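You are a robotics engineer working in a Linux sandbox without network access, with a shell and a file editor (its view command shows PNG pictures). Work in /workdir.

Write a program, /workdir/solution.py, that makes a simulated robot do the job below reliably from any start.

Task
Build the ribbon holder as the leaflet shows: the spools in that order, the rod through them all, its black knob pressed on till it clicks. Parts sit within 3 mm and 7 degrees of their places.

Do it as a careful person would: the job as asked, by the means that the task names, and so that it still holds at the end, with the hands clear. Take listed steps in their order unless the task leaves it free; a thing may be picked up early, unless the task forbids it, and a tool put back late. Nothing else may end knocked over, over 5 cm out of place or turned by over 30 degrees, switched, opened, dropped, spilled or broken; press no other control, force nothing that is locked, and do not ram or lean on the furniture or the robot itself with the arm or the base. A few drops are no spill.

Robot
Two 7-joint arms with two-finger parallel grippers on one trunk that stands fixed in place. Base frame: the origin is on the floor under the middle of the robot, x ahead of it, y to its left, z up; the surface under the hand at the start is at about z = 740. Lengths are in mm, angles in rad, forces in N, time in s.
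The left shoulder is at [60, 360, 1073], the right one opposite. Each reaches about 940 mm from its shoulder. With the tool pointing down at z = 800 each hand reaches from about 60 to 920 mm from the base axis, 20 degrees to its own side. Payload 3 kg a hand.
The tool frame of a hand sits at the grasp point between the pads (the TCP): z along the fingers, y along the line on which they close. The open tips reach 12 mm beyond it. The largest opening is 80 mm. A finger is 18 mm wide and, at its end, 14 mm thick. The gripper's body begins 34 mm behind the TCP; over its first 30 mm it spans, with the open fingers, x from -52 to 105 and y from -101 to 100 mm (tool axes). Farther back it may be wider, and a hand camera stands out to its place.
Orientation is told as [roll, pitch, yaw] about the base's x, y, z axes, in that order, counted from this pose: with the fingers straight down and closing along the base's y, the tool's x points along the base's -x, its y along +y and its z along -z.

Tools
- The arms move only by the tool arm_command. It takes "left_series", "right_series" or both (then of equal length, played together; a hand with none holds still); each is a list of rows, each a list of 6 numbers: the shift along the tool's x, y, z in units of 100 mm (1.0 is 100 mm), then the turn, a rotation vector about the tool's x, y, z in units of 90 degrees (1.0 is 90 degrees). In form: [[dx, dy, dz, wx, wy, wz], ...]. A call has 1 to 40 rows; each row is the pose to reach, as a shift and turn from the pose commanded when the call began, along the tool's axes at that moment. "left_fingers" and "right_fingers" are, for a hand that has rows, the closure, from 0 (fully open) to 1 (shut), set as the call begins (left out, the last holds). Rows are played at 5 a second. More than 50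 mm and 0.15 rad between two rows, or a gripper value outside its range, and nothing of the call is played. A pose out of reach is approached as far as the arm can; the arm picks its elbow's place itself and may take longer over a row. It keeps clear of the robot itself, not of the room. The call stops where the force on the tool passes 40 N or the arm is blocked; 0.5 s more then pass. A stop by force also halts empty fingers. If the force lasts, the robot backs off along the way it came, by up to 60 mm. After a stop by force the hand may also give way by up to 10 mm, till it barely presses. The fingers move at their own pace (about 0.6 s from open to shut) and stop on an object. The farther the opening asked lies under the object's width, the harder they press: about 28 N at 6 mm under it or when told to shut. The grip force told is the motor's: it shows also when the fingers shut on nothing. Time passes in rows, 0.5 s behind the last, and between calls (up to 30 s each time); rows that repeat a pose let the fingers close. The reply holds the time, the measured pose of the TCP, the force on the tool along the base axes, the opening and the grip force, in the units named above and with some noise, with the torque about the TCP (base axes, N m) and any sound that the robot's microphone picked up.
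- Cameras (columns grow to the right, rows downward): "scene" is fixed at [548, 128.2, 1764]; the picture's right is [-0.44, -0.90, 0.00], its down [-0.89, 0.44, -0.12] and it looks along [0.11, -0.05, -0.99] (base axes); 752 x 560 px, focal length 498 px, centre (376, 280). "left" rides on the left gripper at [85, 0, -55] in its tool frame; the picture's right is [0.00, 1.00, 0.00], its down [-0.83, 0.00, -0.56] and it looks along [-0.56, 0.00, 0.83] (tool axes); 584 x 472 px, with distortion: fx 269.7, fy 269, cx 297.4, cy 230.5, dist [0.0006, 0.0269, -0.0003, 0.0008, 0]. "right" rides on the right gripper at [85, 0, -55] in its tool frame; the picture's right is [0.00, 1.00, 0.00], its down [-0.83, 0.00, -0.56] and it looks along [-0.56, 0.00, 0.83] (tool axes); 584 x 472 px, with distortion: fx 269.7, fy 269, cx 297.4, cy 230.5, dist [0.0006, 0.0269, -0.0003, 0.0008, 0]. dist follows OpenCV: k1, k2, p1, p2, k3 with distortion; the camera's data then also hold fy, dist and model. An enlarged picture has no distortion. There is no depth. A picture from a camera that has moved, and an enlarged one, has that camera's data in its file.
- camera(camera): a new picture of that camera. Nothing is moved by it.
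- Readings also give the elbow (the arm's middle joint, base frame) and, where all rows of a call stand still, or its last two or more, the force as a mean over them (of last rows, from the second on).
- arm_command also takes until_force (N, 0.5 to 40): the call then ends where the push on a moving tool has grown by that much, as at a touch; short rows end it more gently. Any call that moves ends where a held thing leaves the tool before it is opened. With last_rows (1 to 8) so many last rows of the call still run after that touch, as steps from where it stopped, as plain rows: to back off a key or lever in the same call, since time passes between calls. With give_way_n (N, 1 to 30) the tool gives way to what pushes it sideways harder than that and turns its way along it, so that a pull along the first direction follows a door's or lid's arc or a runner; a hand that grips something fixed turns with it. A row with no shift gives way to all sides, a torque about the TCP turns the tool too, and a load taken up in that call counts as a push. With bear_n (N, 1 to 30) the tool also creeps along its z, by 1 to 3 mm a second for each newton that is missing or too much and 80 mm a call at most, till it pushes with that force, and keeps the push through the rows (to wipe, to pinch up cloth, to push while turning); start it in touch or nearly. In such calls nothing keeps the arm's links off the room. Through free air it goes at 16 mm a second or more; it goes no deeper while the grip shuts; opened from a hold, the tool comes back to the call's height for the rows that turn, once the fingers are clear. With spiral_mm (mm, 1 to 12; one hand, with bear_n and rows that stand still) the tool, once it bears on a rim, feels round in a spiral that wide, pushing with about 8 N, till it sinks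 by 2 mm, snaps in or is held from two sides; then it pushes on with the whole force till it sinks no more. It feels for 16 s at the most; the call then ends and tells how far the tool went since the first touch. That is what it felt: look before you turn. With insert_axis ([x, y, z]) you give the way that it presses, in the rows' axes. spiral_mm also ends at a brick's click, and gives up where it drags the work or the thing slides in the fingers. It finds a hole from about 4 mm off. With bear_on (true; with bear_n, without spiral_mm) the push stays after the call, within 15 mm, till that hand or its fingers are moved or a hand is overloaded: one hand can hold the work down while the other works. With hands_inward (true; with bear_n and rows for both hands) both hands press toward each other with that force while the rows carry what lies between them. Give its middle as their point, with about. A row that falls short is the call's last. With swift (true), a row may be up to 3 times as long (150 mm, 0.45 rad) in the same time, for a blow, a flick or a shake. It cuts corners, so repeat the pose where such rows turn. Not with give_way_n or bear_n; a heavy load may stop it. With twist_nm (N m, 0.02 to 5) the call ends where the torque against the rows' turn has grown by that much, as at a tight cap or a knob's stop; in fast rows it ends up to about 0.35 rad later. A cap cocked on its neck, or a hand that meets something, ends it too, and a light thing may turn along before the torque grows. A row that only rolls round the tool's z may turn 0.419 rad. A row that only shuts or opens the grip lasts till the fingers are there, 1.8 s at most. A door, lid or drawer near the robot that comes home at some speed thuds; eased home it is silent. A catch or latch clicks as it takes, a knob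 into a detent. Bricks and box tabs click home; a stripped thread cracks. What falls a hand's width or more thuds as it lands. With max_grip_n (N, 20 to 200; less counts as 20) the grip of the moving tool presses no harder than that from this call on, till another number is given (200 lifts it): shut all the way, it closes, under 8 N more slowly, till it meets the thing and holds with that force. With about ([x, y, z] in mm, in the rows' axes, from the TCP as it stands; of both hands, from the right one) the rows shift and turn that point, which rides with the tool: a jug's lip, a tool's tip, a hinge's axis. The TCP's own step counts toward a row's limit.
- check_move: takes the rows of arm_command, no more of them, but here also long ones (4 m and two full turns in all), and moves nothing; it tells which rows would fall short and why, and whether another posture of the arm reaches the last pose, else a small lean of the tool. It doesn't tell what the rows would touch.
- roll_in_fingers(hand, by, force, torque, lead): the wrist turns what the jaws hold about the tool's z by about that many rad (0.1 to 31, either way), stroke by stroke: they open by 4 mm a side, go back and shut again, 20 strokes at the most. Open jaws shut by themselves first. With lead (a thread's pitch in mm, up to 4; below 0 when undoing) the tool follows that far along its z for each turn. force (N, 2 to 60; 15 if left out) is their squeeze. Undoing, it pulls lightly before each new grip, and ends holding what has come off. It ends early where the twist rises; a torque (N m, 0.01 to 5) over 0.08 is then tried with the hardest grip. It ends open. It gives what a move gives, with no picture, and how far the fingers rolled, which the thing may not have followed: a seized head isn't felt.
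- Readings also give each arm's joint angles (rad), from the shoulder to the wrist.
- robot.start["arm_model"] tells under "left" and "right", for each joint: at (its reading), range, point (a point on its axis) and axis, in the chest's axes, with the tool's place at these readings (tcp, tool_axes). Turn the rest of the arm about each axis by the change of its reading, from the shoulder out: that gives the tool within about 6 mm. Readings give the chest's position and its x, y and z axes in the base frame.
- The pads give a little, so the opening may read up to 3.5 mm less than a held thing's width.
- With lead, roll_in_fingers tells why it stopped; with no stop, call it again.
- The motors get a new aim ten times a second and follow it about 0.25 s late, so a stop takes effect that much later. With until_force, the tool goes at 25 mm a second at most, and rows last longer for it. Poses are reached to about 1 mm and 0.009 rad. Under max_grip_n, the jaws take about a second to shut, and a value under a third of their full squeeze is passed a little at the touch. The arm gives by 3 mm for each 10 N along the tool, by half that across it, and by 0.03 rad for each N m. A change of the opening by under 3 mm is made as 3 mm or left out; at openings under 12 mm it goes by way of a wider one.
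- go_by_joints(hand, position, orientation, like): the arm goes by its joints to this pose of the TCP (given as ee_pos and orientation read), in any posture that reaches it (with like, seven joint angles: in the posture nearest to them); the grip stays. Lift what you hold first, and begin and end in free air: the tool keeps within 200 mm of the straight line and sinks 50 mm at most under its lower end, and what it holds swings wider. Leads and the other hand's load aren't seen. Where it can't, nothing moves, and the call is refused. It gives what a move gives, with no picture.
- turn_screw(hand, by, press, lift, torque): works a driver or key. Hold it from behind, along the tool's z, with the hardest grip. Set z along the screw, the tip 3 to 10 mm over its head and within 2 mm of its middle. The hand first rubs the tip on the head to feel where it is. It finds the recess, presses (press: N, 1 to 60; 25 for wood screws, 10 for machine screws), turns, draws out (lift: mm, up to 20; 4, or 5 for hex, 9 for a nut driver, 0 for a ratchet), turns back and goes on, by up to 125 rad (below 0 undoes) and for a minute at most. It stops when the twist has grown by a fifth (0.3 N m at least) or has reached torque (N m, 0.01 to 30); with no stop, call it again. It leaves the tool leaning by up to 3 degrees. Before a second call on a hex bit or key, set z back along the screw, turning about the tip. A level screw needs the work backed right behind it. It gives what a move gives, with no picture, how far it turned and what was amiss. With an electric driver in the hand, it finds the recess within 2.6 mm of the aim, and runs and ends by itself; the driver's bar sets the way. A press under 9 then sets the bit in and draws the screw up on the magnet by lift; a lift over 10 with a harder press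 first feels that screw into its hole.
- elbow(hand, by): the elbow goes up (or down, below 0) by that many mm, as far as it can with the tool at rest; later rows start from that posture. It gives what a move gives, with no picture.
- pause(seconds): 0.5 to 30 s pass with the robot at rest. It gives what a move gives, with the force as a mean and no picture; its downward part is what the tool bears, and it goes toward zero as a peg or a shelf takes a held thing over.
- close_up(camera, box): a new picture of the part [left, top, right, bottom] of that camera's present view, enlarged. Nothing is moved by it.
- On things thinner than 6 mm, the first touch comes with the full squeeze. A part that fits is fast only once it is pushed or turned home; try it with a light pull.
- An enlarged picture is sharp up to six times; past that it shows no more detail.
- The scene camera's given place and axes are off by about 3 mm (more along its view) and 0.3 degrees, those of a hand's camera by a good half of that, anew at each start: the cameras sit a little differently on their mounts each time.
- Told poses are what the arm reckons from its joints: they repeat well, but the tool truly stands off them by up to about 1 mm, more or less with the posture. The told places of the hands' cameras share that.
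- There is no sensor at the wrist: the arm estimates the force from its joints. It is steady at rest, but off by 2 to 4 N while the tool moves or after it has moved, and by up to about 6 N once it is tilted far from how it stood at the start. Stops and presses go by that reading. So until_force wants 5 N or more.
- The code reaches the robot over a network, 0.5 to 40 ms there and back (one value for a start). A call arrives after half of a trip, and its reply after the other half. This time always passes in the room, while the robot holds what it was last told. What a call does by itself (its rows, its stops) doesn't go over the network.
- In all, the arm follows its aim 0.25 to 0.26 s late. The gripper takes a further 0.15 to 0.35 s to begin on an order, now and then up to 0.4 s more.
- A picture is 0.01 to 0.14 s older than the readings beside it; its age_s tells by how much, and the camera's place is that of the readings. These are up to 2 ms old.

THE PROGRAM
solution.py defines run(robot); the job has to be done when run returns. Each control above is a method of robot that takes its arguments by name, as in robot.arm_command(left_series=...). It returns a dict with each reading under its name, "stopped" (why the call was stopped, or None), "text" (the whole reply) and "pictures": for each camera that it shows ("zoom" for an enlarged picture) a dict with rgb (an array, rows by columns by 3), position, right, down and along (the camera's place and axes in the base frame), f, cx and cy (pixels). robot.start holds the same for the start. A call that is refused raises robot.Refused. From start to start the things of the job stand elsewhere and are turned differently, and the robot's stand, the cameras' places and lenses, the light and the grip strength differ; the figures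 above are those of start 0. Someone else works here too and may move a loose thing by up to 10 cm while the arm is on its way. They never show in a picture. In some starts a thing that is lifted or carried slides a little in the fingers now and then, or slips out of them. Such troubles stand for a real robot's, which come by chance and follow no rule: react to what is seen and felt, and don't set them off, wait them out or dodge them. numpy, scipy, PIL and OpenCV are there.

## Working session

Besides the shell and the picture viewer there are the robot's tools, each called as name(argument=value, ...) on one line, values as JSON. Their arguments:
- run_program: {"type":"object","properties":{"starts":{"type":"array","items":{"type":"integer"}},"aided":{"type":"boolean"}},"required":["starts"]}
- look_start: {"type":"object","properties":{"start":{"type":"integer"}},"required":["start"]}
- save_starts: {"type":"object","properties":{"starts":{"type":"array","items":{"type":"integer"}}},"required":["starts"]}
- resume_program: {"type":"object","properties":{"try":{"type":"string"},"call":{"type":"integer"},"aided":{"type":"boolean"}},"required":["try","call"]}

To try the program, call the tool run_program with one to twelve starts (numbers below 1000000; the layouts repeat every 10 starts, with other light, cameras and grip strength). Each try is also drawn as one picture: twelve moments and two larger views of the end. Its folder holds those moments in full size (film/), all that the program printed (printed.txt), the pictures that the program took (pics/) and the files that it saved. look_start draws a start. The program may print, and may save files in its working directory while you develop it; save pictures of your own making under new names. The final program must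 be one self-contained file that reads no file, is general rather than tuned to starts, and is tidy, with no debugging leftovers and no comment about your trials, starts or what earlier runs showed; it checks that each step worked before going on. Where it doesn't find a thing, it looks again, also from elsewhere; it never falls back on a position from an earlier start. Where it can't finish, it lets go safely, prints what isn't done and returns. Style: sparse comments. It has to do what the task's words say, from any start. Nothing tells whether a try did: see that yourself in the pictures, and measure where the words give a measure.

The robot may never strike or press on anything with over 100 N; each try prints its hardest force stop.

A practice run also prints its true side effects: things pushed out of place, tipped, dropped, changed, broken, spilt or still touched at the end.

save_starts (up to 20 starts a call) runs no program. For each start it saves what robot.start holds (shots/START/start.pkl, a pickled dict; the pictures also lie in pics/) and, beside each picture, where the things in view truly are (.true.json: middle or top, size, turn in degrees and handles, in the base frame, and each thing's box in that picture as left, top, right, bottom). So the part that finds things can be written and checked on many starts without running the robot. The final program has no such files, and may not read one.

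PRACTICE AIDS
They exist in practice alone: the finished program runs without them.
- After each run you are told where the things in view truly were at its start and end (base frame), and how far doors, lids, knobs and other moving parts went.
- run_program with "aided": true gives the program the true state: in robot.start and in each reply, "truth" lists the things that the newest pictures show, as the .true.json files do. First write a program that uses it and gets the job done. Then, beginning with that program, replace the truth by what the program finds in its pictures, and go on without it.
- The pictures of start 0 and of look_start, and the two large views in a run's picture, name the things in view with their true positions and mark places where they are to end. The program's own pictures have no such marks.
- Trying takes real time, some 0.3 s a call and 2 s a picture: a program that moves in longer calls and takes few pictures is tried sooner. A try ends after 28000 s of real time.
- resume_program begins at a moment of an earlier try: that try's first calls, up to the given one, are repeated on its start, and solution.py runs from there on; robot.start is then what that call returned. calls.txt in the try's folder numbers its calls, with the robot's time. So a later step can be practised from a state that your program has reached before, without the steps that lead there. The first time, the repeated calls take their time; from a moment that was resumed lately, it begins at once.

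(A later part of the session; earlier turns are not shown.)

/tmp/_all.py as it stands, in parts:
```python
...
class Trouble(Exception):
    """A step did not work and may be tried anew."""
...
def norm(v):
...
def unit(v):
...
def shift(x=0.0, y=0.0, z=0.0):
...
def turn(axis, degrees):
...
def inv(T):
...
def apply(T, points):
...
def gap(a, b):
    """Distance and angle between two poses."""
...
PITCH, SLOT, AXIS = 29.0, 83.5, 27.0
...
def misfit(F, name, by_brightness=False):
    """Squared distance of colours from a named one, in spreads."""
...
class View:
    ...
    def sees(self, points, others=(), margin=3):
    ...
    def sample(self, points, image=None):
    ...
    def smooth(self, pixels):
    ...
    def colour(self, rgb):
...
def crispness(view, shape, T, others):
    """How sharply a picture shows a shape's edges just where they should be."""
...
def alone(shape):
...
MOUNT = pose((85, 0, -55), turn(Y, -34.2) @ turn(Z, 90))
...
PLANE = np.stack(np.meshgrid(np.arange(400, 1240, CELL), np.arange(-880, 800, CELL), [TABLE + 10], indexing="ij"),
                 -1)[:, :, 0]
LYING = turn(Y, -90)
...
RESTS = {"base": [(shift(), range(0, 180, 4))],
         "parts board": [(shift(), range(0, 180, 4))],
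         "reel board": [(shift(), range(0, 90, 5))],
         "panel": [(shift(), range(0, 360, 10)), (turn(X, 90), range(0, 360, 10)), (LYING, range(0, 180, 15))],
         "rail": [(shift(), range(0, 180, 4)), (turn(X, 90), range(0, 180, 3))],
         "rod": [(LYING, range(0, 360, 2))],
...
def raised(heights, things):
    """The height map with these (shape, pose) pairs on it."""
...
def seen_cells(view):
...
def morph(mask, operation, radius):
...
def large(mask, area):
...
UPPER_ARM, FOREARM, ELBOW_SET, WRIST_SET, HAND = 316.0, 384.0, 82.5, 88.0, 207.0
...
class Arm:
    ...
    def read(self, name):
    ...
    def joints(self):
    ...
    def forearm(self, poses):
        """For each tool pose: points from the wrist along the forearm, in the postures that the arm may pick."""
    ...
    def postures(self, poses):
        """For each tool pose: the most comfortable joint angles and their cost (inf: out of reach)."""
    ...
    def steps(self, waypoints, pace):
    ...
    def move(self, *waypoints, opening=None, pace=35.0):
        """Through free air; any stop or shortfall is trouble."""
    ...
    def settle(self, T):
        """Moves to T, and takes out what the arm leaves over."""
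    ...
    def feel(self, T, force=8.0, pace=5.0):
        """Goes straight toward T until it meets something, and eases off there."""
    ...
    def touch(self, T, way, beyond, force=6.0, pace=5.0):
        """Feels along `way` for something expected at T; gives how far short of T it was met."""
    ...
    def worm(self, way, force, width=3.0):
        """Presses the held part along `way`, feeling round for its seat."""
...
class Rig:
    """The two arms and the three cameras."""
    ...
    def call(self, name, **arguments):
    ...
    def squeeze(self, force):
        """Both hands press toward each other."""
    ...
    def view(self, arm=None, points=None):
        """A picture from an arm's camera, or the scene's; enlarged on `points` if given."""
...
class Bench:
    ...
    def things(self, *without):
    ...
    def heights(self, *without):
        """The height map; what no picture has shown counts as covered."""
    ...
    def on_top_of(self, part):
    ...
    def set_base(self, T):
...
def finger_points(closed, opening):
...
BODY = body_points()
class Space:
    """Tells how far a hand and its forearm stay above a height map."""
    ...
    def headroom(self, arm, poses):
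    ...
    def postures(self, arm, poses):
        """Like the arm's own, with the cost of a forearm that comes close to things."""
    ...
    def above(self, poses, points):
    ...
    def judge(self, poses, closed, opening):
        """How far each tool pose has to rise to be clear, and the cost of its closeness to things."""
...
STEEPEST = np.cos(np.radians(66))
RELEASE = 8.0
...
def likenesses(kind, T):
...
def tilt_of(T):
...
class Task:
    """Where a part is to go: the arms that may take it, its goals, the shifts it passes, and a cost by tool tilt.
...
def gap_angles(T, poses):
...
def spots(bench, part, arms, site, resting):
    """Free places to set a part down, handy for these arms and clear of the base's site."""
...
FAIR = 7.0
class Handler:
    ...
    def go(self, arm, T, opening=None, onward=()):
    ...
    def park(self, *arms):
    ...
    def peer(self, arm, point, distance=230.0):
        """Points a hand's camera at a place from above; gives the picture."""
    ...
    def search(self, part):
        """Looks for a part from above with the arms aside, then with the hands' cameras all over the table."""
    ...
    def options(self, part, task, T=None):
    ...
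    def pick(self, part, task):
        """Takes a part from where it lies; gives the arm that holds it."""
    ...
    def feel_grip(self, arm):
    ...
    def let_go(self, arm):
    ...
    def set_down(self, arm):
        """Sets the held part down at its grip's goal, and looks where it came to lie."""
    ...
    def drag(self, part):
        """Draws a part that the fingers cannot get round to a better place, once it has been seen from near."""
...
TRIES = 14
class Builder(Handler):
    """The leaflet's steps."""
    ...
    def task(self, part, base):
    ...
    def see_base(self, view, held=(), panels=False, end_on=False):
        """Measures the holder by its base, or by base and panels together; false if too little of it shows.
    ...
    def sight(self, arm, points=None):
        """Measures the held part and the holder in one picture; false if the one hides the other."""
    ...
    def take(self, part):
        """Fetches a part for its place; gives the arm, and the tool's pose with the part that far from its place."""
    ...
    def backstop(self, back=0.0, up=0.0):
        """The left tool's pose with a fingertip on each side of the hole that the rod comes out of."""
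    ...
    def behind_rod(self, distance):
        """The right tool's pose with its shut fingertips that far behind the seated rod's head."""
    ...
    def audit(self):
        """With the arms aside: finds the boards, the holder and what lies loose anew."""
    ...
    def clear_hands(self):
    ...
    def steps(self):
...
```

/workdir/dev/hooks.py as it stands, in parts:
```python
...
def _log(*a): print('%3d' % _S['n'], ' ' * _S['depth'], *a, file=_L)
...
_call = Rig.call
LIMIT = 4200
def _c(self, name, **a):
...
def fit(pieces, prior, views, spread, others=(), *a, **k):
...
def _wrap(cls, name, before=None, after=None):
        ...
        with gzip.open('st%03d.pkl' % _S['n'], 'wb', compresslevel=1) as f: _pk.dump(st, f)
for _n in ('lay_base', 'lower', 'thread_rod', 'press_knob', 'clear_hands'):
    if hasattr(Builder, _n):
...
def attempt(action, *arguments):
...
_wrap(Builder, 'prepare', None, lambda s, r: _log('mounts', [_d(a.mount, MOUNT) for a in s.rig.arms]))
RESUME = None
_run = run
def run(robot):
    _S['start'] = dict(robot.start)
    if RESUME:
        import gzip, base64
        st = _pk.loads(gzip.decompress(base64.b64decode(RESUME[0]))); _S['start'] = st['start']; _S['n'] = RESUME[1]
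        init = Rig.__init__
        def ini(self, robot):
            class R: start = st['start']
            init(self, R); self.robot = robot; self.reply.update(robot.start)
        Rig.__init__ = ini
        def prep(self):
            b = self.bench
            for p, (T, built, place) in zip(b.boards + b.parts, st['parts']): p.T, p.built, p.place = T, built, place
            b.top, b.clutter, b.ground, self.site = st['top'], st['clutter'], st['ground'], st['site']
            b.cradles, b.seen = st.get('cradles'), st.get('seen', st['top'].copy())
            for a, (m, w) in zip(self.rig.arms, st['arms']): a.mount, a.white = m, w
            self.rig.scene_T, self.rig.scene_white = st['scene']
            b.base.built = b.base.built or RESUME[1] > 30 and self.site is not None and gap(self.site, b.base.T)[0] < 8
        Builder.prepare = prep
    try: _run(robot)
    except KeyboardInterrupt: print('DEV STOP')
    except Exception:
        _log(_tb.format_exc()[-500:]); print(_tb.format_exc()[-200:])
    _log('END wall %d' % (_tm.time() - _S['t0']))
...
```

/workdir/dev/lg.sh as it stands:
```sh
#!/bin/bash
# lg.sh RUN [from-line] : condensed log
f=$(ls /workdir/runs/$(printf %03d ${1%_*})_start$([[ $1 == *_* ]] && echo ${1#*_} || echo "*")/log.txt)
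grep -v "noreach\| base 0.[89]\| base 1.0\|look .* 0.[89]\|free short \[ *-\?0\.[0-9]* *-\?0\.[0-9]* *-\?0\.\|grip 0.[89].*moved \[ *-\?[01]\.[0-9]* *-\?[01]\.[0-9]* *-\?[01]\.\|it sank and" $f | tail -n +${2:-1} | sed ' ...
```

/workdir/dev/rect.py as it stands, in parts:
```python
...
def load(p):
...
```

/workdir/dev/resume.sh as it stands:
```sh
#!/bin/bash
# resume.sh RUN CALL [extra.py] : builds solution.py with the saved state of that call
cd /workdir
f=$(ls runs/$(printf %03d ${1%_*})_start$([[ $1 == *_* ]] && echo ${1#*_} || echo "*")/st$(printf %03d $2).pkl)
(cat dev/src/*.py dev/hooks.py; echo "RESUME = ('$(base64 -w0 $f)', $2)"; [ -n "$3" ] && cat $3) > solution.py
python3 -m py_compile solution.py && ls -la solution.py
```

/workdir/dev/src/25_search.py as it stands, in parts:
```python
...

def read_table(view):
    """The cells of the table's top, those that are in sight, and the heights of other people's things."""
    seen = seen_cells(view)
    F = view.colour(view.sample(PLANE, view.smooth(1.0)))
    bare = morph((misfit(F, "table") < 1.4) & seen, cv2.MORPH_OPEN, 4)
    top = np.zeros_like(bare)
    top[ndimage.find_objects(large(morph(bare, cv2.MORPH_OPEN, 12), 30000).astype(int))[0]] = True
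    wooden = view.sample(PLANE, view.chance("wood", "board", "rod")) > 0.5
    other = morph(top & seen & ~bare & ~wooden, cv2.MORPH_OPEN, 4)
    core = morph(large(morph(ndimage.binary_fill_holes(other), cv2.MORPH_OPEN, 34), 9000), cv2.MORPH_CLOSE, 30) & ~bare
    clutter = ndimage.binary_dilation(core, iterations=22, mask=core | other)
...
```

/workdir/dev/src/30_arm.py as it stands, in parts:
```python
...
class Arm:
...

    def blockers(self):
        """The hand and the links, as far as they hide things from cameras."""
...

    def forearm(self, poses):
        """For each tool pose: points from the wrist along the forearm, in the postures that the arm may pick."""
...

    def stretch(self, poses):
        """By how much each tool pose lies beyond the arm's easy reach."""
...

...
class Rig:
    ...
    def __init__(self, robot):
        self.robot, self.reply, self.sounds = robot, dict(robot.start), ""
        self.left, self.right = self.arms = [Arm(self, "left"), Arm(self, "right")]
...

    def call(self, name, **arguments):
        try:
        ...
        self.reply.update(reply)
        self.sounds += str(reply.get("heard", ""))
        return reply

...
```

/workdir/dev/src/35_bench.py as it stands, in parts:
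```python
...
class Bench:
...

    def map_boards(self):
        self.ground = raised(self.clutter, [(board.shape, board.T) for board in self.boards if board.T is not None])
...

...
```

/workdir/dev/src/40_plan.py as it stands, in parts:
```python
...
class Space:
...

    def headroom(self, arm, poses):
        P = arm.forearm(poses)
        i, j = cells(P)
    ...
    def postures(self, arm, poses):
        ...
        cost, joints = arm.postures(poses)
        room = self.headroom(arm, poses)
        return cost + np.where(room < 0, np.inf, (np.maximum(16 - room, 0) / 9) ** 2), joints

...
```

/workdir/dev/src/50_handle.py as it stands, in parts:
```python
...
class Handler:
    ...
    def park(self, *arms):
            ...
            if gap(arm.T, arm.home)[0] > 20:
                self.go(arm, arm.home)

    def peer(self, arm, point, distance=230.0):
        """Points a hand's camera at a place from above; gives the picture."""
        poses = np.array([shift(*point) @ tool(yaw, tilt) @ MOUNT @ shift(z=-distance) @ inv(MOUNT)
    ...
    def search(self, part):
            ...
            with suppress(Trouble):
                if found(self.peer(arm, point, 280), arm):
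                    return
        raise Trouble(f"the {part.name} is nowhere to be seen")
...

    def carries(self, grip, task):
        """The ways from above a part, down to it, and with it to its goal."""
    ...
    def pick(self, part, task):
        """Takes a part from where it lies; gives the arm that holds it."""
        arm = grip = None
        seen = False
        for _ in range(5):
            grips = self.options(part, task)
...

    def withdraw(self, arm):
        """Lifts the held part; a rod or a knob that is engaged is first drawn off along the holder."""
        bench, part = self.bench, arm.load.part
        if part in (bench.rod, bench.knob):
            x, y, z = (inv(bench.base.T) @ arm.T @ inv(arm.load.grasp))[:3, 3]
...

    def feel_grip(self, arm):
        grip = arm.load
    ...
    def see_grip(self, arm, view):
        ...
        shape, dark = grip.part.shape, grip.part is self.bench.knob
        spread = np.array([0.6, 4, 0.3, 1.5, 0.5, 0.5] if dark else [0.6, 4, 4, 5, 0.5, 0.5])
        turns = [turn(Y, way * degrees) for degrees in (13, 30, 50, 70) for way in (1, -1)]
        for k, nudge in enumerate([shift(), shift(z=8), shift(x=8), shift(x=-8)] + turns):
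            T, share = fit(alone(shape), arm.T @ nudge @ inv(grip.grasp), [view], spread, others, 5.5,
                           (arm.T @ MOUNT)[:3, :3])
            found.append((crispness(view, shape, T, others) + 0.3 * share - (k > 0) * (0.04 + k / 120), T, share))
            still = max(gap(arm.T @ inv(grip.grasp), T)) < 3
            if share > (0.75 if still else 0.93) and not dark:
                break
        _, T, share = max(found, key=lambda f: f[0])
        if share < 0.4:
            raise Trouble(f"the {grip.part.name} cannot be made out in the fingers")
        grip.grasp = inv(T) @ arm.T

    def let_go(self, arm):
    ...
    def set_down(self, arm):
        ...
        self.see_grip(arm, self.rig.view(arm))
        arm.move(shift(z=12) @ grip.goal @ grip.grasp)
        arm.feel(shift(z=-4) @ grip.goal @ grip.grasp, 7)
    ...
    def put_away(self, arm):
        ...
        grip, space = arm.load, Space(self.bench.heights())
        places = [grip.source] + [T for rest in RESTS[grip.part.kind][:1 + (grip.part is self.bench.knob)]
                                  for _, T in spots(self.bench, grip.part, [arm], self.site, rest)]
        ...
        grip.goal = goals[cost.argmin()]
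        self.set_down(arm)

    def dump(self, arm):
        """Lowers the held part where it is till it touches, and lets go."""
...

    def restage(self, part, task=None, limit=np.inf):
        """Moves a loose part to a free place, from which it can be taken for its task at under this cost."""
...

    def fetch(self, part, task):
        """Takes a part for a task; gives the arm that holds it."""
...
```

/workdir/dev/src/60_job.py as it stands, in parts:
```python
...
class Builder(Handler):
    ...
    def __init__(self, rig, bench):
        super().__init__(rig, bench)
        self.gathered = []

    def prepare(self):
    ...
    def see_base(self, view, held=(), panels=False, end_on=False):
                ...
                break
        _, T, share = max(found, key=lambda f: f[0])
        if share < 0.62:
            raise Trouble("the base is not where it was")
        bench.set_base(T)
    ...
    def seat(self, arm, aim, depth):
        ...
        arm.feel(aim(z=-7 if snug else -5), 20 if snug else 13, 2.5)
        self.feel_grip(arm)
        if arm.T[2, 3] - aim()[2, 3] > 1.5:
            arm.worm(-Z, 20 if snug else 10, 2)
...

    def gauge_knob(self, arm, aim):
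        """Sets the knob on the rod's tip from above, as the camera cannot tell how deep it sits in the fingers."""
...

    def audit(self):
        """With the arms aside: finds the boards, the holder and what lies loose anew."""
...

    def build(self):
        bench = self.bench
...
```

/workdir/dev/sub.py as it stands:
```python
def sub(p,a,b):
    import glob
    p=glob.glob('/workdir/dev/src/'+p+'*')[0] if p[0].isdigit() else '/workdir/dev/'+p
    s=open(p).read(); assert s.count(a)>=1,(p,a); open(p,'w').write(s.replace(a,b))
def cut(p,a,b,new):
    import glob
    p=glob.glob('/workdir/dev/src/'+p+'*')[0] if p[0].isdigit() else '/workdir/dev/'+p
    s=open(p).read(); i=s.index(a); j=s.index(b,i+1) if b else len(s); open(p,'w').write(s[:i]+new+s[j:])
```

```bash
cd /workdir && cp -r dev/src dev/src_bak_2200 && cat > /tmp/p1.py <<'EOF'
exec(open('dev/sub.py').read())
# --- 1 shoulder winding
sub('30','''    def blockers(self):''','''    def wound(self):
        """Whether the shoulder has gone over into the posture in which it soon meets its stops."""
        return self.joints[1] < 0 and abs(self.joints[0]) > 1.8

    def raise_elbow(self):
        if self.read("elbow")[2] < self.shoulder[2] + 290:
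            self.rig.call("elbow", hand=self.side, by=300)

    def blockers(self):''')
sub('50','''                self.go(arm, arm.home)
''','''                self.go(arm, arm.home)
                with suppress(Trouble):
                    arm.raise_elbow()
''')
sub('50','''        arm = grip = None
        seen = False
''','''        self.park(*[arm for arm in self.rig.arms if arm.wound()])
        arm, grip, seen = None, None, False
''')
# --- 5 forearm
cut('30','    def forearm(self, poses):','    def stretch','''    def forearm(self, poses, joints=None):
        """For each tool pose: points from the wrist along the forearm, in the postures that the arm may pick."""
        x, y, z, p = (poses[:, :3, k] for k in range(4))
        back = p - HAND * z
        inward = (self.shoulder - back) * (X + Y)
        q7 = np.arctan2(-np.sum(inward * y, -1), np.sum(inward * x, -1))
        if joints is not None:
            q7 = np.where(joints[:, 5] > 0.6, joints[:, 6], q7)
        wrists = [back + WRIST_SET * (x * np.cos(q7 + k)[:, None] - y * np.sin(q7 + k)[:, None]) for k in (-0.7, 0, 0.7)]
        return np.stack([w + unit(self.shoulder - w) * d for w in wrists for d in range(0, 250, 40)], -2)

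''')
sub('40','''    def headroom(self, arm, poses):
        P = arm.forearm(poses)''','''    def headroom(self, arm, poses, joints=None):
        P = arm.forearm(poses, joints)''')
sub('40','room = self.headroom(arm, poses)\n','room = self.headroom(arm, poses, joints)\n')
# widen
cut('25','def read_table(view):','    wooden =','''def bare_cells(view, among):
    return morph((misfit(view.colour(view.sample(PLANE, view.smooth(1.0))), "table") < 1.4) & among, cv2.MORPH_OPEN, 4)


def table_round(bare):
    """The rectangle round the wide patches of bare table."""
    top = np.zeros_like(bare)
    top[ndimage.find_objects(large(morph(bare, cv2.MORPH_OPEN, 12), 30000).astype(int))[0]] = True
    return top


def read_table(view):
    """The cells of the table's top, those that are in sight, and the heights of other people's things."""
    seen = seen_cells(view)
    bare = bare_cells(view, seen)
    top = table_round(bare)
''')
sub('35','''    def map_boards(self):''','''    def widen(self, view):
        """Adds the bare table that a hand's camera shows near by."""
        bare = morph(bare_cells(view, seen_cells(view) & (norm(PLANE - view.eye) < 450)), cv2.MORPH_OPEN, 12)
        self.top = table_round(self.top | bare)
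        self.seen = self.seen | morph(bare, cv2.MORPH_CLOSE, 20)

    def map_boards(self):''')
sub('50','''                if found(self.peer(arm, point, 280), arm):
''','''                view = self.peer(arm, point, 280)
                bench.widen(view)
                if found(view, arm):
''')
# restage split
cut('50','    def restage(self','    def fetch','''    def stages(self, part, task=None, limit=np.inf):
        """Free places for a loose part, from which it can be taken for its task at under this cost; the best first."""
        found, upside_down = [], part is self.bench.knob and part.T[2, 2] < -0.5
        rest = RESTS[part.kind][int(upside_down)]
        for cost, T in spots(self.bench, part, task.arms if task else self.rig.arms, self.site, rest):
            onward = self.least_cost(part, task, T) if task else 0
            if onward < limit:
                found.append((cost + onward, T))
        return sorted(found, key=lambda stage: stage[0])[:30]

    def restage(self, part, stages):
        """Moves a loose part to one of these places; false if no grip takes it there."""
        best = (np.inf, None)
        for cost, T in stages:
            if cost < best[0] - 1:
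                step = Task(self.rig.arms, [T])
                best = min(best, (cost + self.least_cost(part, step), step), key=lambda b: b[0])
        if best[1]:
            self.set_down(self.pick(part, best[1]))
        return best[1] is not None

    def shove_aside(self, part, task=None):
        if not any(self.restage(part, self.stages(part, aim)) for aim in [task] * bool(task) + [None]):
            self.drag(part)

    def make_ready(self, part, task):
        """Brings a part to a better place if it lies badly for its task."""
        for _ in range(8):
            with suppress(NoGrip):
                if self.bench.on_top_of(part):
                    self.shove_aside(self.bench.on_top_of(part)[0])
                    continue
                cost = self.least_cost(part, task)
                stages = self.stages(part, task, cost - 3) if cost > FAIR else []
                if not self.restage(part, stages):
                    if np.isfinite(cost) or not stages:
                        return
                    self.drag(part)

''')
sub('50','''    def carries(self''','''    def least_cost(self, part, task, T=None):
        return min((grip.cost for grip in self.options(part, task, T)), default=np.inf)

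    def carries(self''')
# --- 3 knob in-hand fit
cut('50','        spread = np.array([0.6, 4, 0.3','        _, T, share = max(found','''        spread = np.array([0.6, 4, 0.3, 1.5, 0.5, 0.5] if dark else [0.6, 4, 4, 5, 0.5, 0.5])
        shifts = [shift(4, 0, 6), shift(-4, 0, -6)] if dark else [shift(z=8), shift(x=8), shift(x=-8)]
        turns = [turn(Y, way * degrees) for degrees in (13, 30, 50, 70) for way in (1, -1)]
        for k, nudge in enumerate([shift()] + shifts + turns):
            T, share = fit(alone(shape), arm.T @ nudge @ inv(grip.grasp), [view], spread, others, 5.5,
                           (arm.T @ MOUNT)[:3, :3])
            found.append((crispness(view, shape, T, others) + 0.3 * share - (k > 0) * (0.04 + k / 120), T, share))
            if dark:
                enough = k == len(shifts) and max(f[2] for f in found) > 0.6
            else:
                enough = share > (0.75 if max(gap(arm.T @ inv(grip.grasp), T)) < 3 else 0.93)
            if enough:
                break
''')
cut('50','        arm.move(shift(z=12) @ grip.goal @ grip.grasp)','        self.feel_grip(arm)\n        self.let_go','''        T, space = grip.goal @ grip.grasp, Space(self.bench.heights())
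        if gap(arm.T, T)[1] < 10 or space.headroom(arm, T[None]) > 0 and space.above(T, BODY)[0] > 2:
            arm.move(shift(z=12) @ T)
        else:
            T = shift(z=-36) @ arm.T
        arm.feel(shift(z=-4) @ T, 7)
''')
# --- 6
cut('50','        places = [grip.source] +','        self.set_down(arm)\n\n    def dump','''        places = [(3, grip.source)] + [spot for rest in RESTS[grip.part.kind][:1 + (grip.part is self.bench.knob)]
                                       for spot in spots(self.bench, grip.part, [arm], self.site, rest)]
        cost, goals = map(np.array, zip(*[(c / 2, U) for c, T in places for U in likenesses(grip.part.kind, T)]))
        tools = goals @ grip.grasp
        cost += (space.postures(arm, tools)[0] + 3 * space.judge(tools, grip.hold.width, grip.hold.width + RELEASE)[0]
                 + 40 * (-tools[:, 2, 2] < STEEPEST) + gap_angles(arm.T, tools) / 90
                 + norm(tools[:, :3, 3] - arm.T[:3, 3]) / 200)
        grip.goal = goals[cost.argmin()]
''')
sub('60','''        if share < 0.62:
            raise Trouble("the base is not''','''        if share < (0.62 if max(gap(T, prior)) < 16 else 0.78):
            raise Trouble("the base is not''')
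sub('hooks.py','LIMIT = 4200','LIMIT = 2700')
EOF
python3 /tmp/p1.py && dev/lg.sh 37_134 1 150 | sed -n '/== press_knob/,+45p' | head -70
```

```text
330 == press_knob wall 885
330 restage knob 
342 picked knob left c15.9 [758.1 39.1 755.4] y-88.2 t13.8 -> [629.3 107.3 781.4] y90.0 t13.9 w21.1
346 base 0.79 [629.2 4.5 749.9] moved [-0. 0.3 -1.1] [-0. -0. 0.1]
349 feel right free short [ 1.3 -1.1 0.6] F [-0.8 -3. 0.5]
350 base 0.79 [629.3 6.5 749.8] moved [ 0.1 2. -1.2] [-0. -0. 0.]
352 feel left hit short [0.6 0.5 8. ] F [-0.3 -0.4 1.6]
352 touch left 0.0
354 TROUBLE in see_grip the knob cannot be made out in the fingers
354 == clear_hands wall 988
357 put_away left
362 feel left hit short [-0.1 -0.2 3.6] F [ 3.2 -1.4 2.2]
375 == press_knob wall 1050
384 picked knob left c3.9 [714.7 88.3 756.8] y59.9 t33.7 -> [631.2 114. 786.4] y90.0 t33.7 w21.0
393 feel left hit short [0.2 0.4 8.9] F [ 0.4 -0.6 1.9]
393 touch left 0.9
395 grip#5 0.83 [628.9 131.7 775.2] moved [ 0. 2.9 -1.5] [13.7 -0.1 0.1]
399 feel left hit short [ 0.8 18.7 0.2] F [ 0.1 1.1 -0.3]
400 worm [ -0.2 -10.5 -2.4] [ 0.8 0.1 -0.2] F [2.8 0.6 1.2]
401 squeeze 22 [631.3 118.1 781.1] [ 632.3 -118.5 784.6] [ 2. 19.4 1.3] [ -1.9 -24. -1. ]
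402 squeeze 30 [632.5 111.2 781.8] [ 633.6 -112.4 785.2] [ 0.3 27.5 3.5] [ -1.5 -31.9 2.4]
403 squeeze 2 [630.7 110.9 781.9] [ 629.8 -112.8 784.4] [3. 1.9 1.7] [ 0.1 -4.1 0.7]
407 TROUBLE in press_knob the knob did not click
407 == clear_hands wall 1190
409 put_away left
412 grip#3 0.95 [705.7 347.6 773.2] moved [ 5.2 9.1 -7.4] [ 2.1 -1.3 -0.1]
414 feel left hit short [0.1 0.1 6.5] F [-0.1 1.9 1.7]
418 look knob 0.05 [697. 324.7 750. ] moved [ -3. -15.4 -3.5] [-46.7 81. -46.5]
418 find knob False False
418 search knob
423 find knob False False
423 find knob False False
426 find knob False False
426 find knob False False
429 find knob False False
429 find knob False False
434 find knob False False
434 find knob False False
439 find knob False False
439 find knob False False
444 find knob False False
444 find knob False False
449 find knob False False
449 find knob False False
459 SWING
462 find knob False False
543 == press_knob wall 1425
548 look knob 0.04 [695. 321.8 765. ] moved [ -5. -18.3 11.5] [-46.7 81. -46.5]
548 find knob False False
548 search knob
551 find knob False False
551 find knob False False
554 find knob False False
554 find knob False False
558 find knob False False
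559 find knob False False
564 find knob False False
564 find knob False False
569 find knob False False
569 find knob False False
574 find knob False False
574 find knob False False
579 find knob False False
579 find knob False False
583 find knob [603.7 79.6 791.3] [-0.3 0.9 0. ]
583 TROUBLE in pick there is no way to take the knob
583 restage knob 
583 drag knob
583 TROUBLE in drag the knob can be neither taken nor drawn nearer
583 == clear_hands wall 1479
```

```bash
cd /workdir && grep -h " base[#0-9]* 0\.\| base[#0-9]* 1\." runs/03[67]_*/log.txt | python3 -c "
import sys,re,numpy as np
rows=[]
for l in sys.stdin:
    m=re.search(r'base(#\d+)? ([\d.]+) \[.*?\] moved \[(.*?)\] \[(.*?)\]',l)
    if not m or 'look' in l or 'check' in l: continue
    d=np.array(m[3].split(),float); a=np.array(m[4].split(),float)
    rows.append((float(m[2]),np.linalg.norm(d),np.linalg.norm(a),m[1]))
r=np.array([x[:3] for x in rows]); print(len(r), np.percentile(r[:,0],[0,1,5,25,50]))
for x in rows:
    if x[1]>6 or x[2]>3: print('%.2f %.1f %.1f %s'%x)
"
```

```text
596 [0.67  0.789 0.83  0.91  0.94 ]
0.82 16.0 0.1 #5
0.86 16.9 0.0 #6
0.87 6.1 0.1 None
0.67 34.7 0.9 #10
0.82 5.6 7.9 #3
```

```bash
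cd /workdir && cat > /tmp/p2.py <<'EOF'
exec(open('dev/sub.py').read())
sub('60','(0.62 if max(gap(T, prior)) < 16 else 0.78)','(0.62 if max(gap(T, prior)) < 16 else 0.76)')
cut('50','    def withdraw(self, arm):','    def feel_grip','''    def withdraw(self, arm):
        arm.move(shift(z=20) @ arm.T, pace=10)

''')
sub('60','''        self.gathered = []
''','''        self.gathered, self.knob_fast = [], False
''')
cut('60','    def gauge_knob(self','    def audit(self)','''    def behind_knob(self, distance, up=0.0):
        """The left tool's pose with its shut fingertips that far behind the seated knob."""
        return self.backstop(20.5 + distance, up - 5)

    def gauge_knob(self, arm, aim):
        """Sets the knob on the rod's tip from above, as the camera cannot tell how deep it sits in the fingers."""
        arm.move(aim(-4, 0, 28))
        lower = arm.touch(aim(-4, 0, 15), -Z, 8, 5, 1.5)
        if not -6 < lower < 10:
            raise Trouble("the knob does not meet the rod's tip")
        ray = unit(arm.T[:3, 3] - (arm.T @ MOUNT)[:3, 3])
        arm.load.grasp = inv(shift(*-lower * ray / min(ray[2], -0.5)) @ arm.T @ inv(arm.load.grasp)) @ arm.T
        arm.move(aim(-4, 0, 20), aim(-20, 0, 20), aim(-20), pace=15)

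    def sight_knob(self, arm, aim):
        """Measures the knob in the fingers, and makes sure that the hand still has room to press it home."""
        self.sight(arm)
        bench = self.bench
        front = apply(inv(bench.base.T) @ aim(), finger_points(22, 22))[:, 0].max()
        holder = Space(raised(bench.ground, [(panel.shape, panel.T) for panel in bench.panels]))
        if tilt_of(aim()) > 72 or front > -SLOT - 4 or holder.above(aim(-2), BODY)[0] < 0:
            raise Trouble("the knob has turned in the fingers")

    def back_rod(self):
        self.go(self.rig.right, self.behind_rod(25), 0)
        self.rig.right.feel(self.behind_rod(-2), 6, 3)

    def squeeze_knob(self, *forces):
        """Presses knob and rod together with both hands, harder and harder until it clicks."""
        for force in forces:
            if not self.rig.clicked:
                self.rig.squeeze(force)
        self.rig.squeeze(2)
        self.knob_fast = self.rig.clicked

    def press_knob(self):
        knob = self.bench.knob
        arm, aim = self.take(knob)
        self.go(arm, aim(-25, 0, 30), onward=[[aim(-22), aim()]])
        self.sight_knob(arm, aim)
        self.back_rod()
        self.sight_knob(arm, aim)
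        self.gauge_knob(arm, aim)
        self.sight_knob(arm, aim)
        arm.settle(aim(-17))
        self.rig.clicked = False
        arm.feel(aim(6), 10, 2)
        along = self.bench.base.T[:3, 0]
        if (aim() - arm.T)[:3, 3] @ along > 5:
            arm.worm(along, 12)
        self.squeeze_knob(22, 25)
        if not self.knob_fast:
            raise Trouble("the knob did not click")
        self.leave_knob(arm)
        self.rig.right.move(self.behind_rod(15), shift(z=60) @ self.behind_rod(15))

    def leave_knob(self, arm):
        knob = self.bench.knob
        self.let_go(arm)
        knob.built, knob.T = True, self.bench.base.T @ knob.place
        arm.move(shift(z=50) @ arm.T)

    def push_knob_home(self):
        """Presses a knob that sticks part way on the rod between the fingertips of both hands."""
        bench, (left, right) = self.bench, self.rig.arms
        self.go(left, self.behind_knob(30, 70), 60, [[self.behind_knob(30), self.behind_knob(0)]])
        self.see_base(self.rig.view(left), panels=True)
        self.back_rod()
        left.move(self.behind_knob(30, 70), self.behind_knob(22), opening=0, pace=15)
        self.rig.clicked = False
        left.touch(self.behind_knob(12), bench.base.T[:3, 0], 21, 8, 3)
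        self.squeeze_knob(22, 30)
        proud = (right.T - self.behind_rod(0) - left.T + self.behind_knob(0))[:3, 3] @ bench.base.T[:3, 0]
        left.move(self.behind_knob(22), self.behind_knob(22, 60), pace=15)
        right.move(self.behind_rod(15), shift(z=60) @ self.behind_rod(15))
        self.knob_fast = self.knob_fast or abs(proud) < 1.5
        if not self.knob_fast:
            if proud < -4:
                bench.knob.built, bench.knob.T, bench.knob.dropped_at = False, None, left.T
            raise Trouble("the knob did not click")

    def withdraw(self, arm):
        """Lifts the held part; a rod or a knob that is engaged is first drawn off along the holder."""
        bench, part, along = self.bench, arm.load.part, self.bench.base.T[:3, 0]
        x, y, z = (inv(bench.base.T) @ arm.T @ inv(arm.load.grasp))[:3, 3]
        if np.hypot(y, z - AXIS) < 12:
            if part is bench.rod and 90 < x < 305:
                arm.move(shift(*along * (305 - x)) @ arm.T, pace=10)
            if part is bench.knob and bench.rod.built and -122 < x < -90:
                if self.holder_follows(arm, -12 * along):
                    self.leave_knob(arm)
                    raise Trouble("the knob sticks part way on the rod")
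                arm.move(shift(*-14 * along) @ arm.T, pace=10)
        super().withdraw(arm)

    def holder_follows(self, arm, tug):
        places = []
        for way in (0 * tug, tug):
            arm.move(shift(*way) @ arm.T, pace=3)
            self.see_base(self.rig.view(arm), [(arm.load.part.shape, arm.T @ inv(arm.load.grasp))], True)
            places.append(self.bench.base.T[:3, 3])
        return (places[1] - places[0]) @ unit(tug) > norm(tug) / 2

''')
cut('60','    def build(self):','def run(','''    def next_step(self):
        if self.bench.knob.built and not self.knob_fast:
            return self.push_knob_home
        return next((step for part, step in self.steps() if not part.built), None)

    def build(self):
        bench = self.bench
        for k, spool in enumerate(bench.spools):
            spool.place = shift((k - 2) * PITCH, 0, AXIS) @ LYING
        tries = TRIES if any(attempt(self.prepare) for _ in range(2)) else 0
        while tries and self.next_step():
            if not attempt(self.next_step()):
                tries -= 1
                self.clear_hands()
                attempt(self.audit)
        self.clear_hands()
        bench.knob.built = self.knob_fast
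        undone = [part.name for part in bench.parts if not part.built]
        print("Not in place: " + ", ".join(undone) if undone else "The ribbon holder is built.")


''')
sub('30','self.robot, self.reply, self.sounds = robot, dict(robot.start), ""','self.robot, self.reply, self.clicked = robot, dict(robot.start), False')
sub('30','''        self.sounds += str(reply.get("heard", ""))''','''        self.clicked |= any(sound in str(reply.get("heard")) for sound in ("click", "snap"))''')
sub('hooks.py',"'press_knob', 'clear_hands')","'press_knob', 'push_knob_home', 'clear_hands')")
sub('hooks.py',"RESUME = None\n","_wrap(Builder, 'holder_follows', None, lambda s, r, *a: _log('follows', r))\n_wrap(Arm, 'raise_elbow', lambda s: s.read('elbow')[2] < s.shoulder[2] + 290 and _log('elbow', s.side))\nRESUME = None\n")
sub('hooks.py',"            b.base.built = b.base.built or","            self.knob_fast = b.knob.built\n            b.base.built = b.base.built or")
EOF
python3 /tmp/p2.py
cat > /tmp/x1.py <<'EOF'
# experiment: weak squeeze first, so that the knob sticks half on
_sq = Builder.squeeze_knob
def sq(self, *forces):
    if not _S.get('once'):
        _S['once'] = 1; forces = (9,)
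    _sq(self, *forces)
Builder.squeeze_knob = sq
_mv = Builder.behind_knob
_pk_home = Builder.push_knob_home
EOF
dev/resume.sh 37_134 375 /tmp/x1.py
```

```text
-rw-r--r-- 1 agent agent 2574077 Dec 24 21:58 solution.py
```

resume_program(try="037_start134", call=375)

```text
start 134: the program ran to its end; ended at 712 s after 109 calls; force stops 1, the hardest at 40 N; side effects: none; picture: runs/039_start134/film.png
truly, at the start (base frame, mm): ribbon holder base middle [769.0, -60.0, 751.0], turned -94.0 degrees; satin ribbon spool middle [790.0, 151.0, 771.0], turned 37.0 degrees; satin ribbon spool middle [702.0, 236.0, 771.0], turned 36.0 degrees; satin ribbon spool middle [793.0, 260.0, 771.0], turned 36.0 degrees; satin ribbon spool middle [700.0, 180.0, 771.0], turned 37.0 degrees; satin ribbon spool middle [791.0, 206.0, 771.0], turned 36.0 degrees; end panel middle [649.0, -174.0, 751.0], turned 75.0 degrees; end panel middle [849.0, -222.0, 754.0], turned 160.0 degrees; spool rod middle [732.0, -380.0, 764.0], turned -87.0 degrees; top rail middle [700.0, -311.0, 754.0], turned 3.0 degrees; rod knob middle [897.0, -98.0, 750.0], turned 33.0 degrees; reel board middle [746.0, 207.0, 747.0], turned -91.0 degrees; holder parts board middle [727.0, -305.0, 752.0], turned -87.0 degrees; yellow t-shirt middle [772.0, -573.0, 762.0], its own corners (two of the hem, then the upper outer ends) [[721.0, -580.0, 745.0], [740.0, -571.0, 742.0], [810.0, -630.0, 741.0], [688.0, -495.0, 741.0]], the middle of its top edge [820.0, -529.0, 742.0], 22% lying open
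truly, at the end (base frame, mm): ribbon holder base middle [630.0, 4.0, 751.0], turned -90.0 degrees; satin ribbon spool middle [630.0, 61.0, 778.0], turned 0.0 degrees; satin ribbon spool middle [630.0, 33.0, 778.0], turned 0.0 degrees; satin ribbon spool middle [630.0, 4.0, 778.0], turned 180.0 degrees; satin ribbon spool middle [630.0, -25.0, 778.0], turned 0.0 degrees; satin ribbon spool middle [630.0, -54.0, 778.0], turned 0.0 degrees; end panel middle [630.0, 88.0, 796.0], turned -81.0 degrees; end panel middle [630.0, -80.0, 796.0], turned 84.0 degrees; spool rod middle [630.0, 1.0, 778.0], turned 0.0 degrees; top rail middle [631.0, 4.0, 834.0], turned 90.0 degrees; rod knob middle [630.0, 105.0, 778.0], turned 180.0 degrees; holder parts board middle [727.0, -304.0, 752.0], turned -87.0 degrees
The ribbon holder is built.
```

```bash
cd /workdir && dev/lg.sh 39_134 1 160; grep -n "force" runs/039_start134/calls.txt | head
```

```text
375 == press_knob wall 865
375 restage knob 
382 feel left free short [ 1. 0. -0.4] F [2. 0.7 0.6]
384 picked knob left c3.9 [715.3 88.1 756.4] y59.4 t34.2 -> [631.2 114.7 786. ] y89.8 t34.2 w21.0
390 feel right hit short [-0.3 -2.2 0.2] F [ 0.4 -2.3 -1.2]
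393 feel left hit short [ 0.6 -0.1 8.6] F [2.1 1.5 2.6]
393 touch left 0.6
395 grip#2 0.69 [628.6 131.8 779.1] moved [0.1 3.1 2.6] [ 0.4 -0. 0. ]
399 feel left hit short [ 0.4 15.3 0.1] F [-0.4 1.6 2.9]
400 worm [ -0.5 -13.5 2.7] [ 2.4 -0.5 0.4] F [1.3 1.7 0. ]
401 squeeze 9 [629.7 108.8 783.2] [ 630.3 -121.5 784.4] [0.8 8.5 0.3] [ 0.6 -9.3 -1.5]
402 squeeze 2 [628.6 108.7 783.2] [ 630. -122.3 784.5] [ 1.9 0.6 -0.4] [-0.6 -3.7 -1.2]
402 TROUBLE in press_knob the knob did not click
402 == clear_hands wall 961
405 base#9 0.81 [628.6 41.2 750.1] moved [-0.5 33. -0.9] [-0. -0. 0.2]
407 base#10 0.97 [629.1 1.6 750. ] moved [ 0.4 -39.6 -1. ] [-0. -0. -0.]
407 follows False
409 put_away left
412 grip#1 0.81 [710.3 79. 779.5] moved [-1.7 -2.3 -2.6] [-1.8 1.1 -0. ]
414 feel left hit short [-0.2 -0.6 3.9] F [2.3 0.9 1. ]
422 elbow left
428 == press_knob wall 1006
428 restage knob 
437 picked knob left c4.0 [714.3 87.1 757.1] y59.4 t33.9 -> [630.4 109.7 786.7] y90.4 t33.9 w21.1
443 feel right free short [ 0.4 -1.2 -0.2] F [-1.3 -4.9 -1.2]
446 feel left hit short [0.5 0.1 7.9] F [0.1 1.7 2.1]
446 touch left -0.1
448 grip 0.72 [628.2 126.1 776.5] moved [-0.2 2.7 -0.1] [2. 0. 0.]
452 feel left hit short [ 0.2 8.3 -0.1] F [0.5 2.1 1.2]
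453 SOUND heard: snap
453 squeeze 22 [630.7 110.2 782.6] [ 631.9 -117.4 784.1] [-1.9 20.3 3.2] [ -2.8 -21.6 0. ]
454 squeeze 2 [629.5 110.3 782.5] [ 630.3 -117.9 784. ] [2. 1.6 3.4] [ 0. -1.7 -1.2]
457 == lower top rail wall 1101
457 restage top rail 
467 picked top rail right c0.6 [ 702.6 -311.3 764.4] y3.0 t24.1 -> [629. 5.5 843. ] y90.2 t24.2 w33.3
470 points 97
473 points 108
478 feel right free short [0.7 0.3 6.7] F [-3.7 0.1 12. ]
482 check rail True 0.97 [631.5 4.4 833.5] moved [ 0.5 1. -0.2] [-0.2 -0.3 0. ]
482 == clear_hands wall 1151
484 END wall 1155
```

```bash
cd /workdir && ls runs/039_start134/f*.jpg | tr '\n' ' '; python3 dev/mont.py /tmp/a.png 3 1 runs/039_start134/f{391,395,405,407,444,448}.jpg
```

```text
runs/039_start134/f380.jpg runs/039_start134/f387.jpg runs/039_start134/f391.jpg runs/039_start134/f395.jpg runs/039_start134/f405.jpg runs/039_start134/f407.jpg runs/039_start134/f412.jpg runs/039_start134/f418.jpg runs/039_start134/f427.jpg runs/039_start134/f433.jpg runs/039_start134/f440.jpg runs/039_start134/f444.jpg runs/039_start134/f448.jpg runs/039_start134/f463.jpg runs/039_start134/f470.jpg runs/039_start134/f473.jpg runs/039_start134/f479.jpg runs/039_start134/f482.jpg 
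```

View /tmp/a.png

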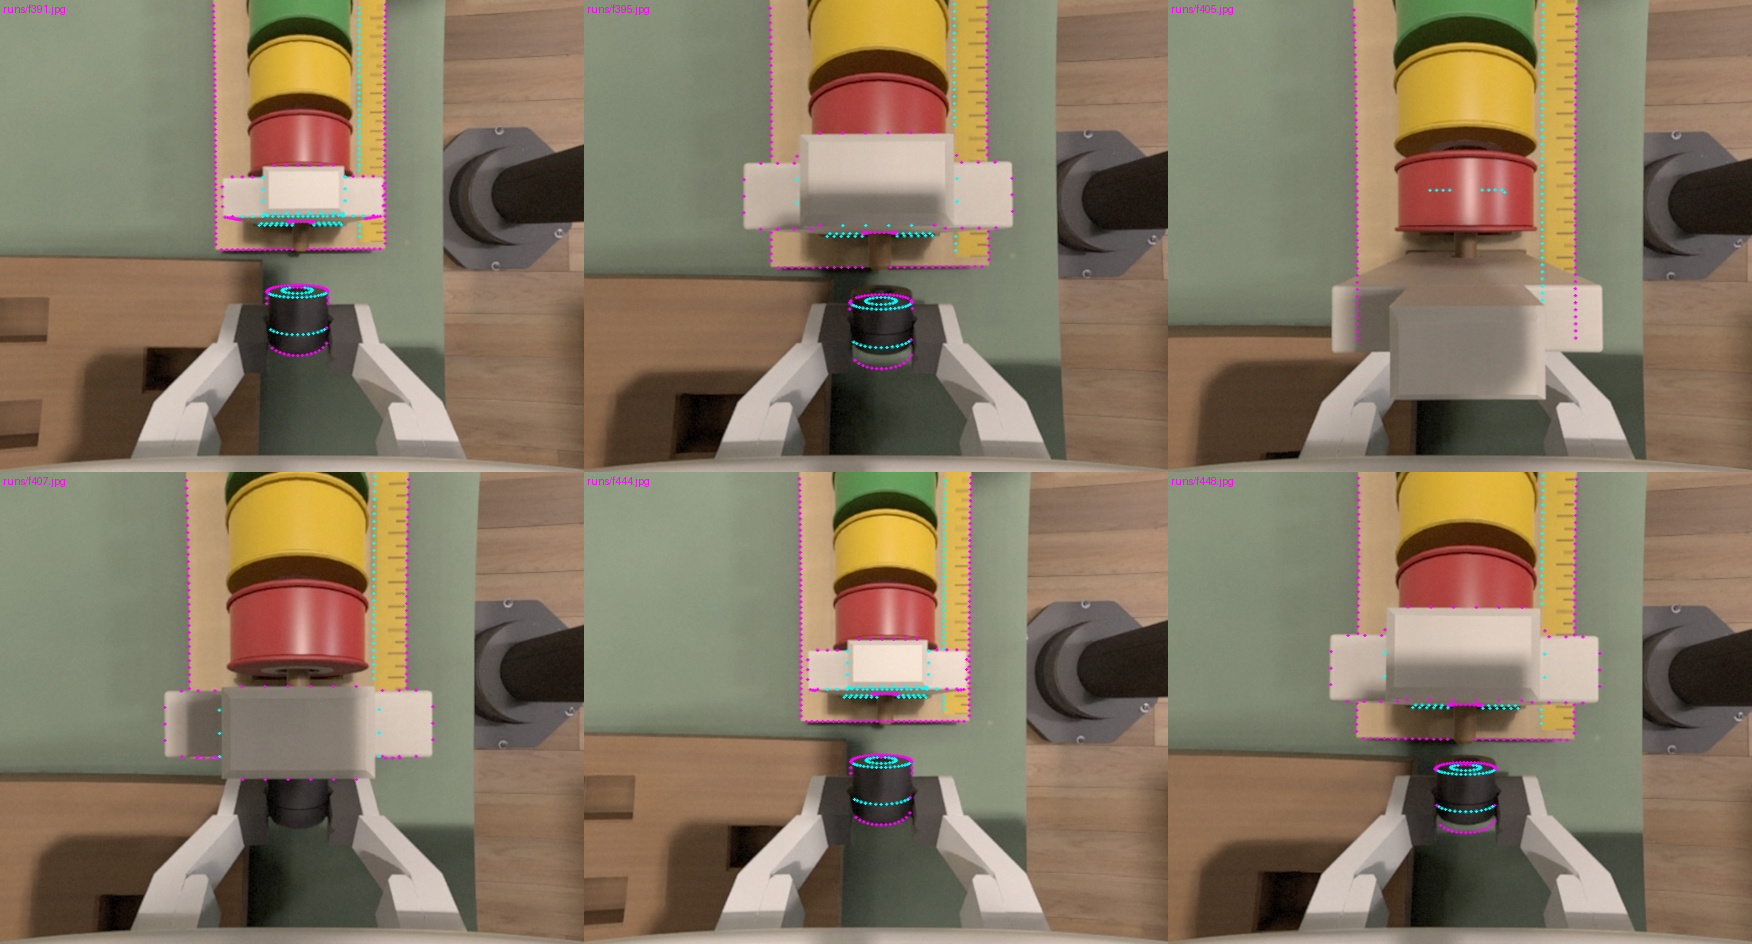

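```bash
cd /workdir && cat > /tmp/p3.py <<'EOF'
exec(open('dev/sub.py').read())
sub('50','[shift(4, 0, 6), shift(-4, 0, -6)]','[shift(*way * MOUNT[:3, 1]) for way in (7, -7)]')
cut('60','    def sight_knob(self','    def back_rod','''    def check_room(self, aim):
        """Makes sure that the hand has room to press the knob home as it sits in the fingers."""
        bench = self.bench
        front = apply(inv(bench.base.T) @ aim(), finger_points(22, 22))[:, 0].max()
        holder = Space(raised(bench.ground, [(panel.shape, panel.T) for panel in bench.panels]))
        if tilt_of(aim()) > 72 or front > -SLOT - 4 or holder.above(aim(-2), BODY)[0] < 0:
            raise Trouble("the knob has moved in the fingers")

''')
sub('60','''        self.sight_knob(arm, aim)
        self.back_rod()
        self.sight_knob(arm, aim)
        self.gauge_knob(arm, aim)
        self.sight_knob(arm, aim)
''','''        self.sight(arm)
        self.back_rod()
        self.sight(arm)
        self.check_room(aim)
        self.gauge_knob(arm, aim)
        self.check_room(aim)
''')
sub('60','''        lower = arm.touch(aim(-4, 0, 15), -Z, 8, 5, 1.5)
''','''        lower = arm.touch(aim(-4, 0, 15), -Z, 8, 5, 1.5)
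        self.feel_grip(arm)
''')
sub('60','''        self.squeeze_knob(22, 25)
''','''        self.squeeze_knob(22, 25)
        self.feel_grip(arm)
''')
sub('60','''        self.feel_grip(arm)
        if not self.knob_fast:
''','''        if not self.knob_fast:
''')
cut('60','    def holder_follows','    def audit','''    def holder_follows(self, arm, tug):
        """Tugs, and tells from the spools' colours before and after whether they came along."""
        bench, before = self.bench, self.rig.view(arm)
        arm.move(shift(*tug) @ arm.T, pace=3)
        after = self.rig.view(arm)
        P = apply(bench.base.T, np.linspace((-70, 0, AXIS + 24), (70, 0, AXIS + 24), 70))
        panels = [(panel.shape, panel.T) for panel in bench.panels]
        P = P[None, before.sees(P, panels) & after.sees(P, panels)]
        stayed, came = (np.abs(after.sample(P + way) - before.sample(P)).sum() for way in (0, tug))
        if came < stayed:
            bench.set_base(shift(*tug) @ bench.base.T)
        return came < stayed

''')
EOF
python3 /tmp/p3.py
cat > /tmp/x1.py <<'EOF'
# experiment: weak squeeze first; tug for real, go back, and pretend it followed
_sq = Builder.squeeze_knob
def sq(self, *forces):
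    if not _S.get('once'):
        _S['once'] = 1; forces = (7,)
    _sq(self, *forces)
Builder.squeeze_knob = sq
_hf = Builder.holder_follows
def hf(self, arm, tug):
    _hf(self, arm, tug * 0.7); arm.move(shift(*-tug * 0.4) @ arm.T, pace=2); return True
Builder.holder_follows = hf
_ph = Builder.push_knob_home
_sq2 = Rig.squeeze
def sq2(self, f):
    _sq2(self, f); B = _S['B']
    _log('proud', (self.right.T - B.behind_rod(0) - self.left.T + B.behind_knob(0))[:3, 3] @ B.bench.base.T[:3, 0])
Rig.squeeze = sq2
_bi = Builder.__init__
def bi(self, *a): _bi(self, *a); _S['B'] = self
Builder.__init__ = bi
EOF
dev/resume.sh 37_134 375 /tmp/x1.py
```

```text
-rw-r--r-- 1 agent agent 2574868 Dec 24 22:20 solution.py
```

resume_program(try="037_start134", call=375)

```text
start 134: the program ran to its end; ended at 680 s after 82 calls; force stops 0; side effects: none; picture: runs/040_start134/film.png
truly, at the start (base frame, mm): ribbon holder base middle [769.0, -60.0, 751.0], turned -94.0 degrees; satin ribbon spool middle [790.0, 151.0, 771.0], turned 37.0 degrees; satin ribbon spool middle [702.0, 236.0, 771.0], turned 36.0 degrees; satin ribbon spool middle [793.0, 260.0, 771.0], turned 36.0 degrees; satin ribbon spool middle [700.0, 180.0, 771.0], turned 37.0 degrees; satin ribbon spool middle [791.0, 206.0, 771.0], turned 36.0 degrees; end panel middle [649.0, -174.0, 751.0], turned 75.0 degrees; end panel middle [849.0, -222.0, 754.0], turned 160.0 degrees; spool rod middle [732.0, -380.0, 764.0], turned -87.0 degrees; top rail middle [700.0, -311.0, 754.0], turned 3.0 degrees; rod knob middle [897.0, -98.0, 750.0], turned 33.0 degrees; reel board middle [746.0, 207.0, 747.0], turned -91.0 degrees; holder parts board middle [727.0, -305.0, 752.0], turned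 -87.0 degrees; yellow t-shirt middle [772.0, -573.0, 762.0], its own corners (two of the hem, then the upper outer ends) [[721.0, -580.0, 745.0], [740.0, -571.0, 742.0], [810.0, -630.0, 741.0], [688.0, -495.0, 741.0]], the middle of its top edge [820.0, -529.0, 742.0], 22% lying open
truly, at the end (base frame, mm): ribbon holder base middle [630.0, 12.0, 751.0], turned -90.0 degrees; satin ribbon spool middle [630.0, 69.0, 778.0], turned 0.0 degrees; satin ribbon spool middle [630.0, 40.0, 778.0], turned 0.0 degrees; satin ribbon spool middle [630.0, 11.0, 778.0], turned 180.0 degrees; satin ribbon spool middle [630.0, -18.0, 778.0], turned 0.0 degrees; satin ribbon spool middle [630.0, -47.0, 778.0], turned 0.0 degrees; end panel middle [630.0, 96.0, 796.0], turned 90.0 degrees; end panel middle [630.0, -73.0, 796.0], turned -89.0 degrees; spool rod middle [630.0, 9.0, 778.0], turned 0.0 degrees; top rail middle [630.0, 12.0, 834.0], turned 90.0 degrees; rod knob middle [630.0, 112.0, 778.0], turned 180.0 degrees; holder parts board middle [727.0, -304.0, 752.0], turned -87.0 degrees
The ribbon holder is built.
```

```bash
cd /workdir && dev/lg.sh 40_134 1 160
```

```text
375 == press_knob wall 1
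375 restage knob 
382 feel left free short [-0.1 0.3 -1.1] F [2.1 0.1 1.9]
384 picked knob left c3.9 [715.4 88.6 755.7] y59.8 t33.8 -> [631.2 114.3 785.3] y90.1 t33.8 w21.0
393 feel left hit short [ 0.2 -0.4 8.4] F [1.3 1.3 1.3]
393 touch left 0.4
399 feel left free short [0.6 6.7 0.4] F [1. 7.4 1. ]
400 squeeze 7 [629.5 118.7 782.5] [ 629.5 -112.9 784.4] [1.5 6.5 0.3] [-0.3 -8.9 -3.3]
400 proud -14.350629496959337
401 squeeze 2 [629.1 118.5 782.6] [ 628.6 -113.4 784.4] [1.5 1.1 0.1] [ 1. -2.9 -3.2]
401 proud -14.05076146607906
401 TROUBLE in press_knob the knob did not click
401 == clear_hands wall 81
405 follows False
408 TROUBLE the knob sticks part way on the rod
412 elbow left
418 == push_knob_home wall 106
426 feel left hit short [ 1.2 12.4 0.2] F [ 2.2 2.7 -0.7]
426 touch left -8.6
427 SOUND heard: snap
427 squeeze 22 [631.5 137.8 780.1] [ 631.7 -109.5 784.1] [ 1.5 21.3 -1. ] [ -1.3 -23. 0.5]
427 proud 1.3548422586640205
428 squeeze 2 [630.1 138. 778.9] [ 630.4 -110.3 784. ] [ 2.5 2.6 -0.4] [ 0.2 -2.1 0.7]
428 proud 2.3570441053369344
430 == lower top rail wall 145
430 restage top rail 
438 feel right free short [-0.5 -1.2 -1.2] F [-0.1 0. -1. ]
440 picked top rail right c0.6 [ 701.6 -311.2 763.5] y2.9 t24.0 -> [629.4 10. 842.1] y89.9 t24.1 w33.4
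443 points 97
446 points 104
451 feel right free short [0.4 2.7 6.8] F [-4.1 -0.4 11.3]
455 check rail True 0.98 [631.3 10.9 833.2] moved [ 0.4 -0.2 -0.4] [ 0.4 -0.3 -0. ]
455 == clear_hands wall 192
457 END wall 196
```

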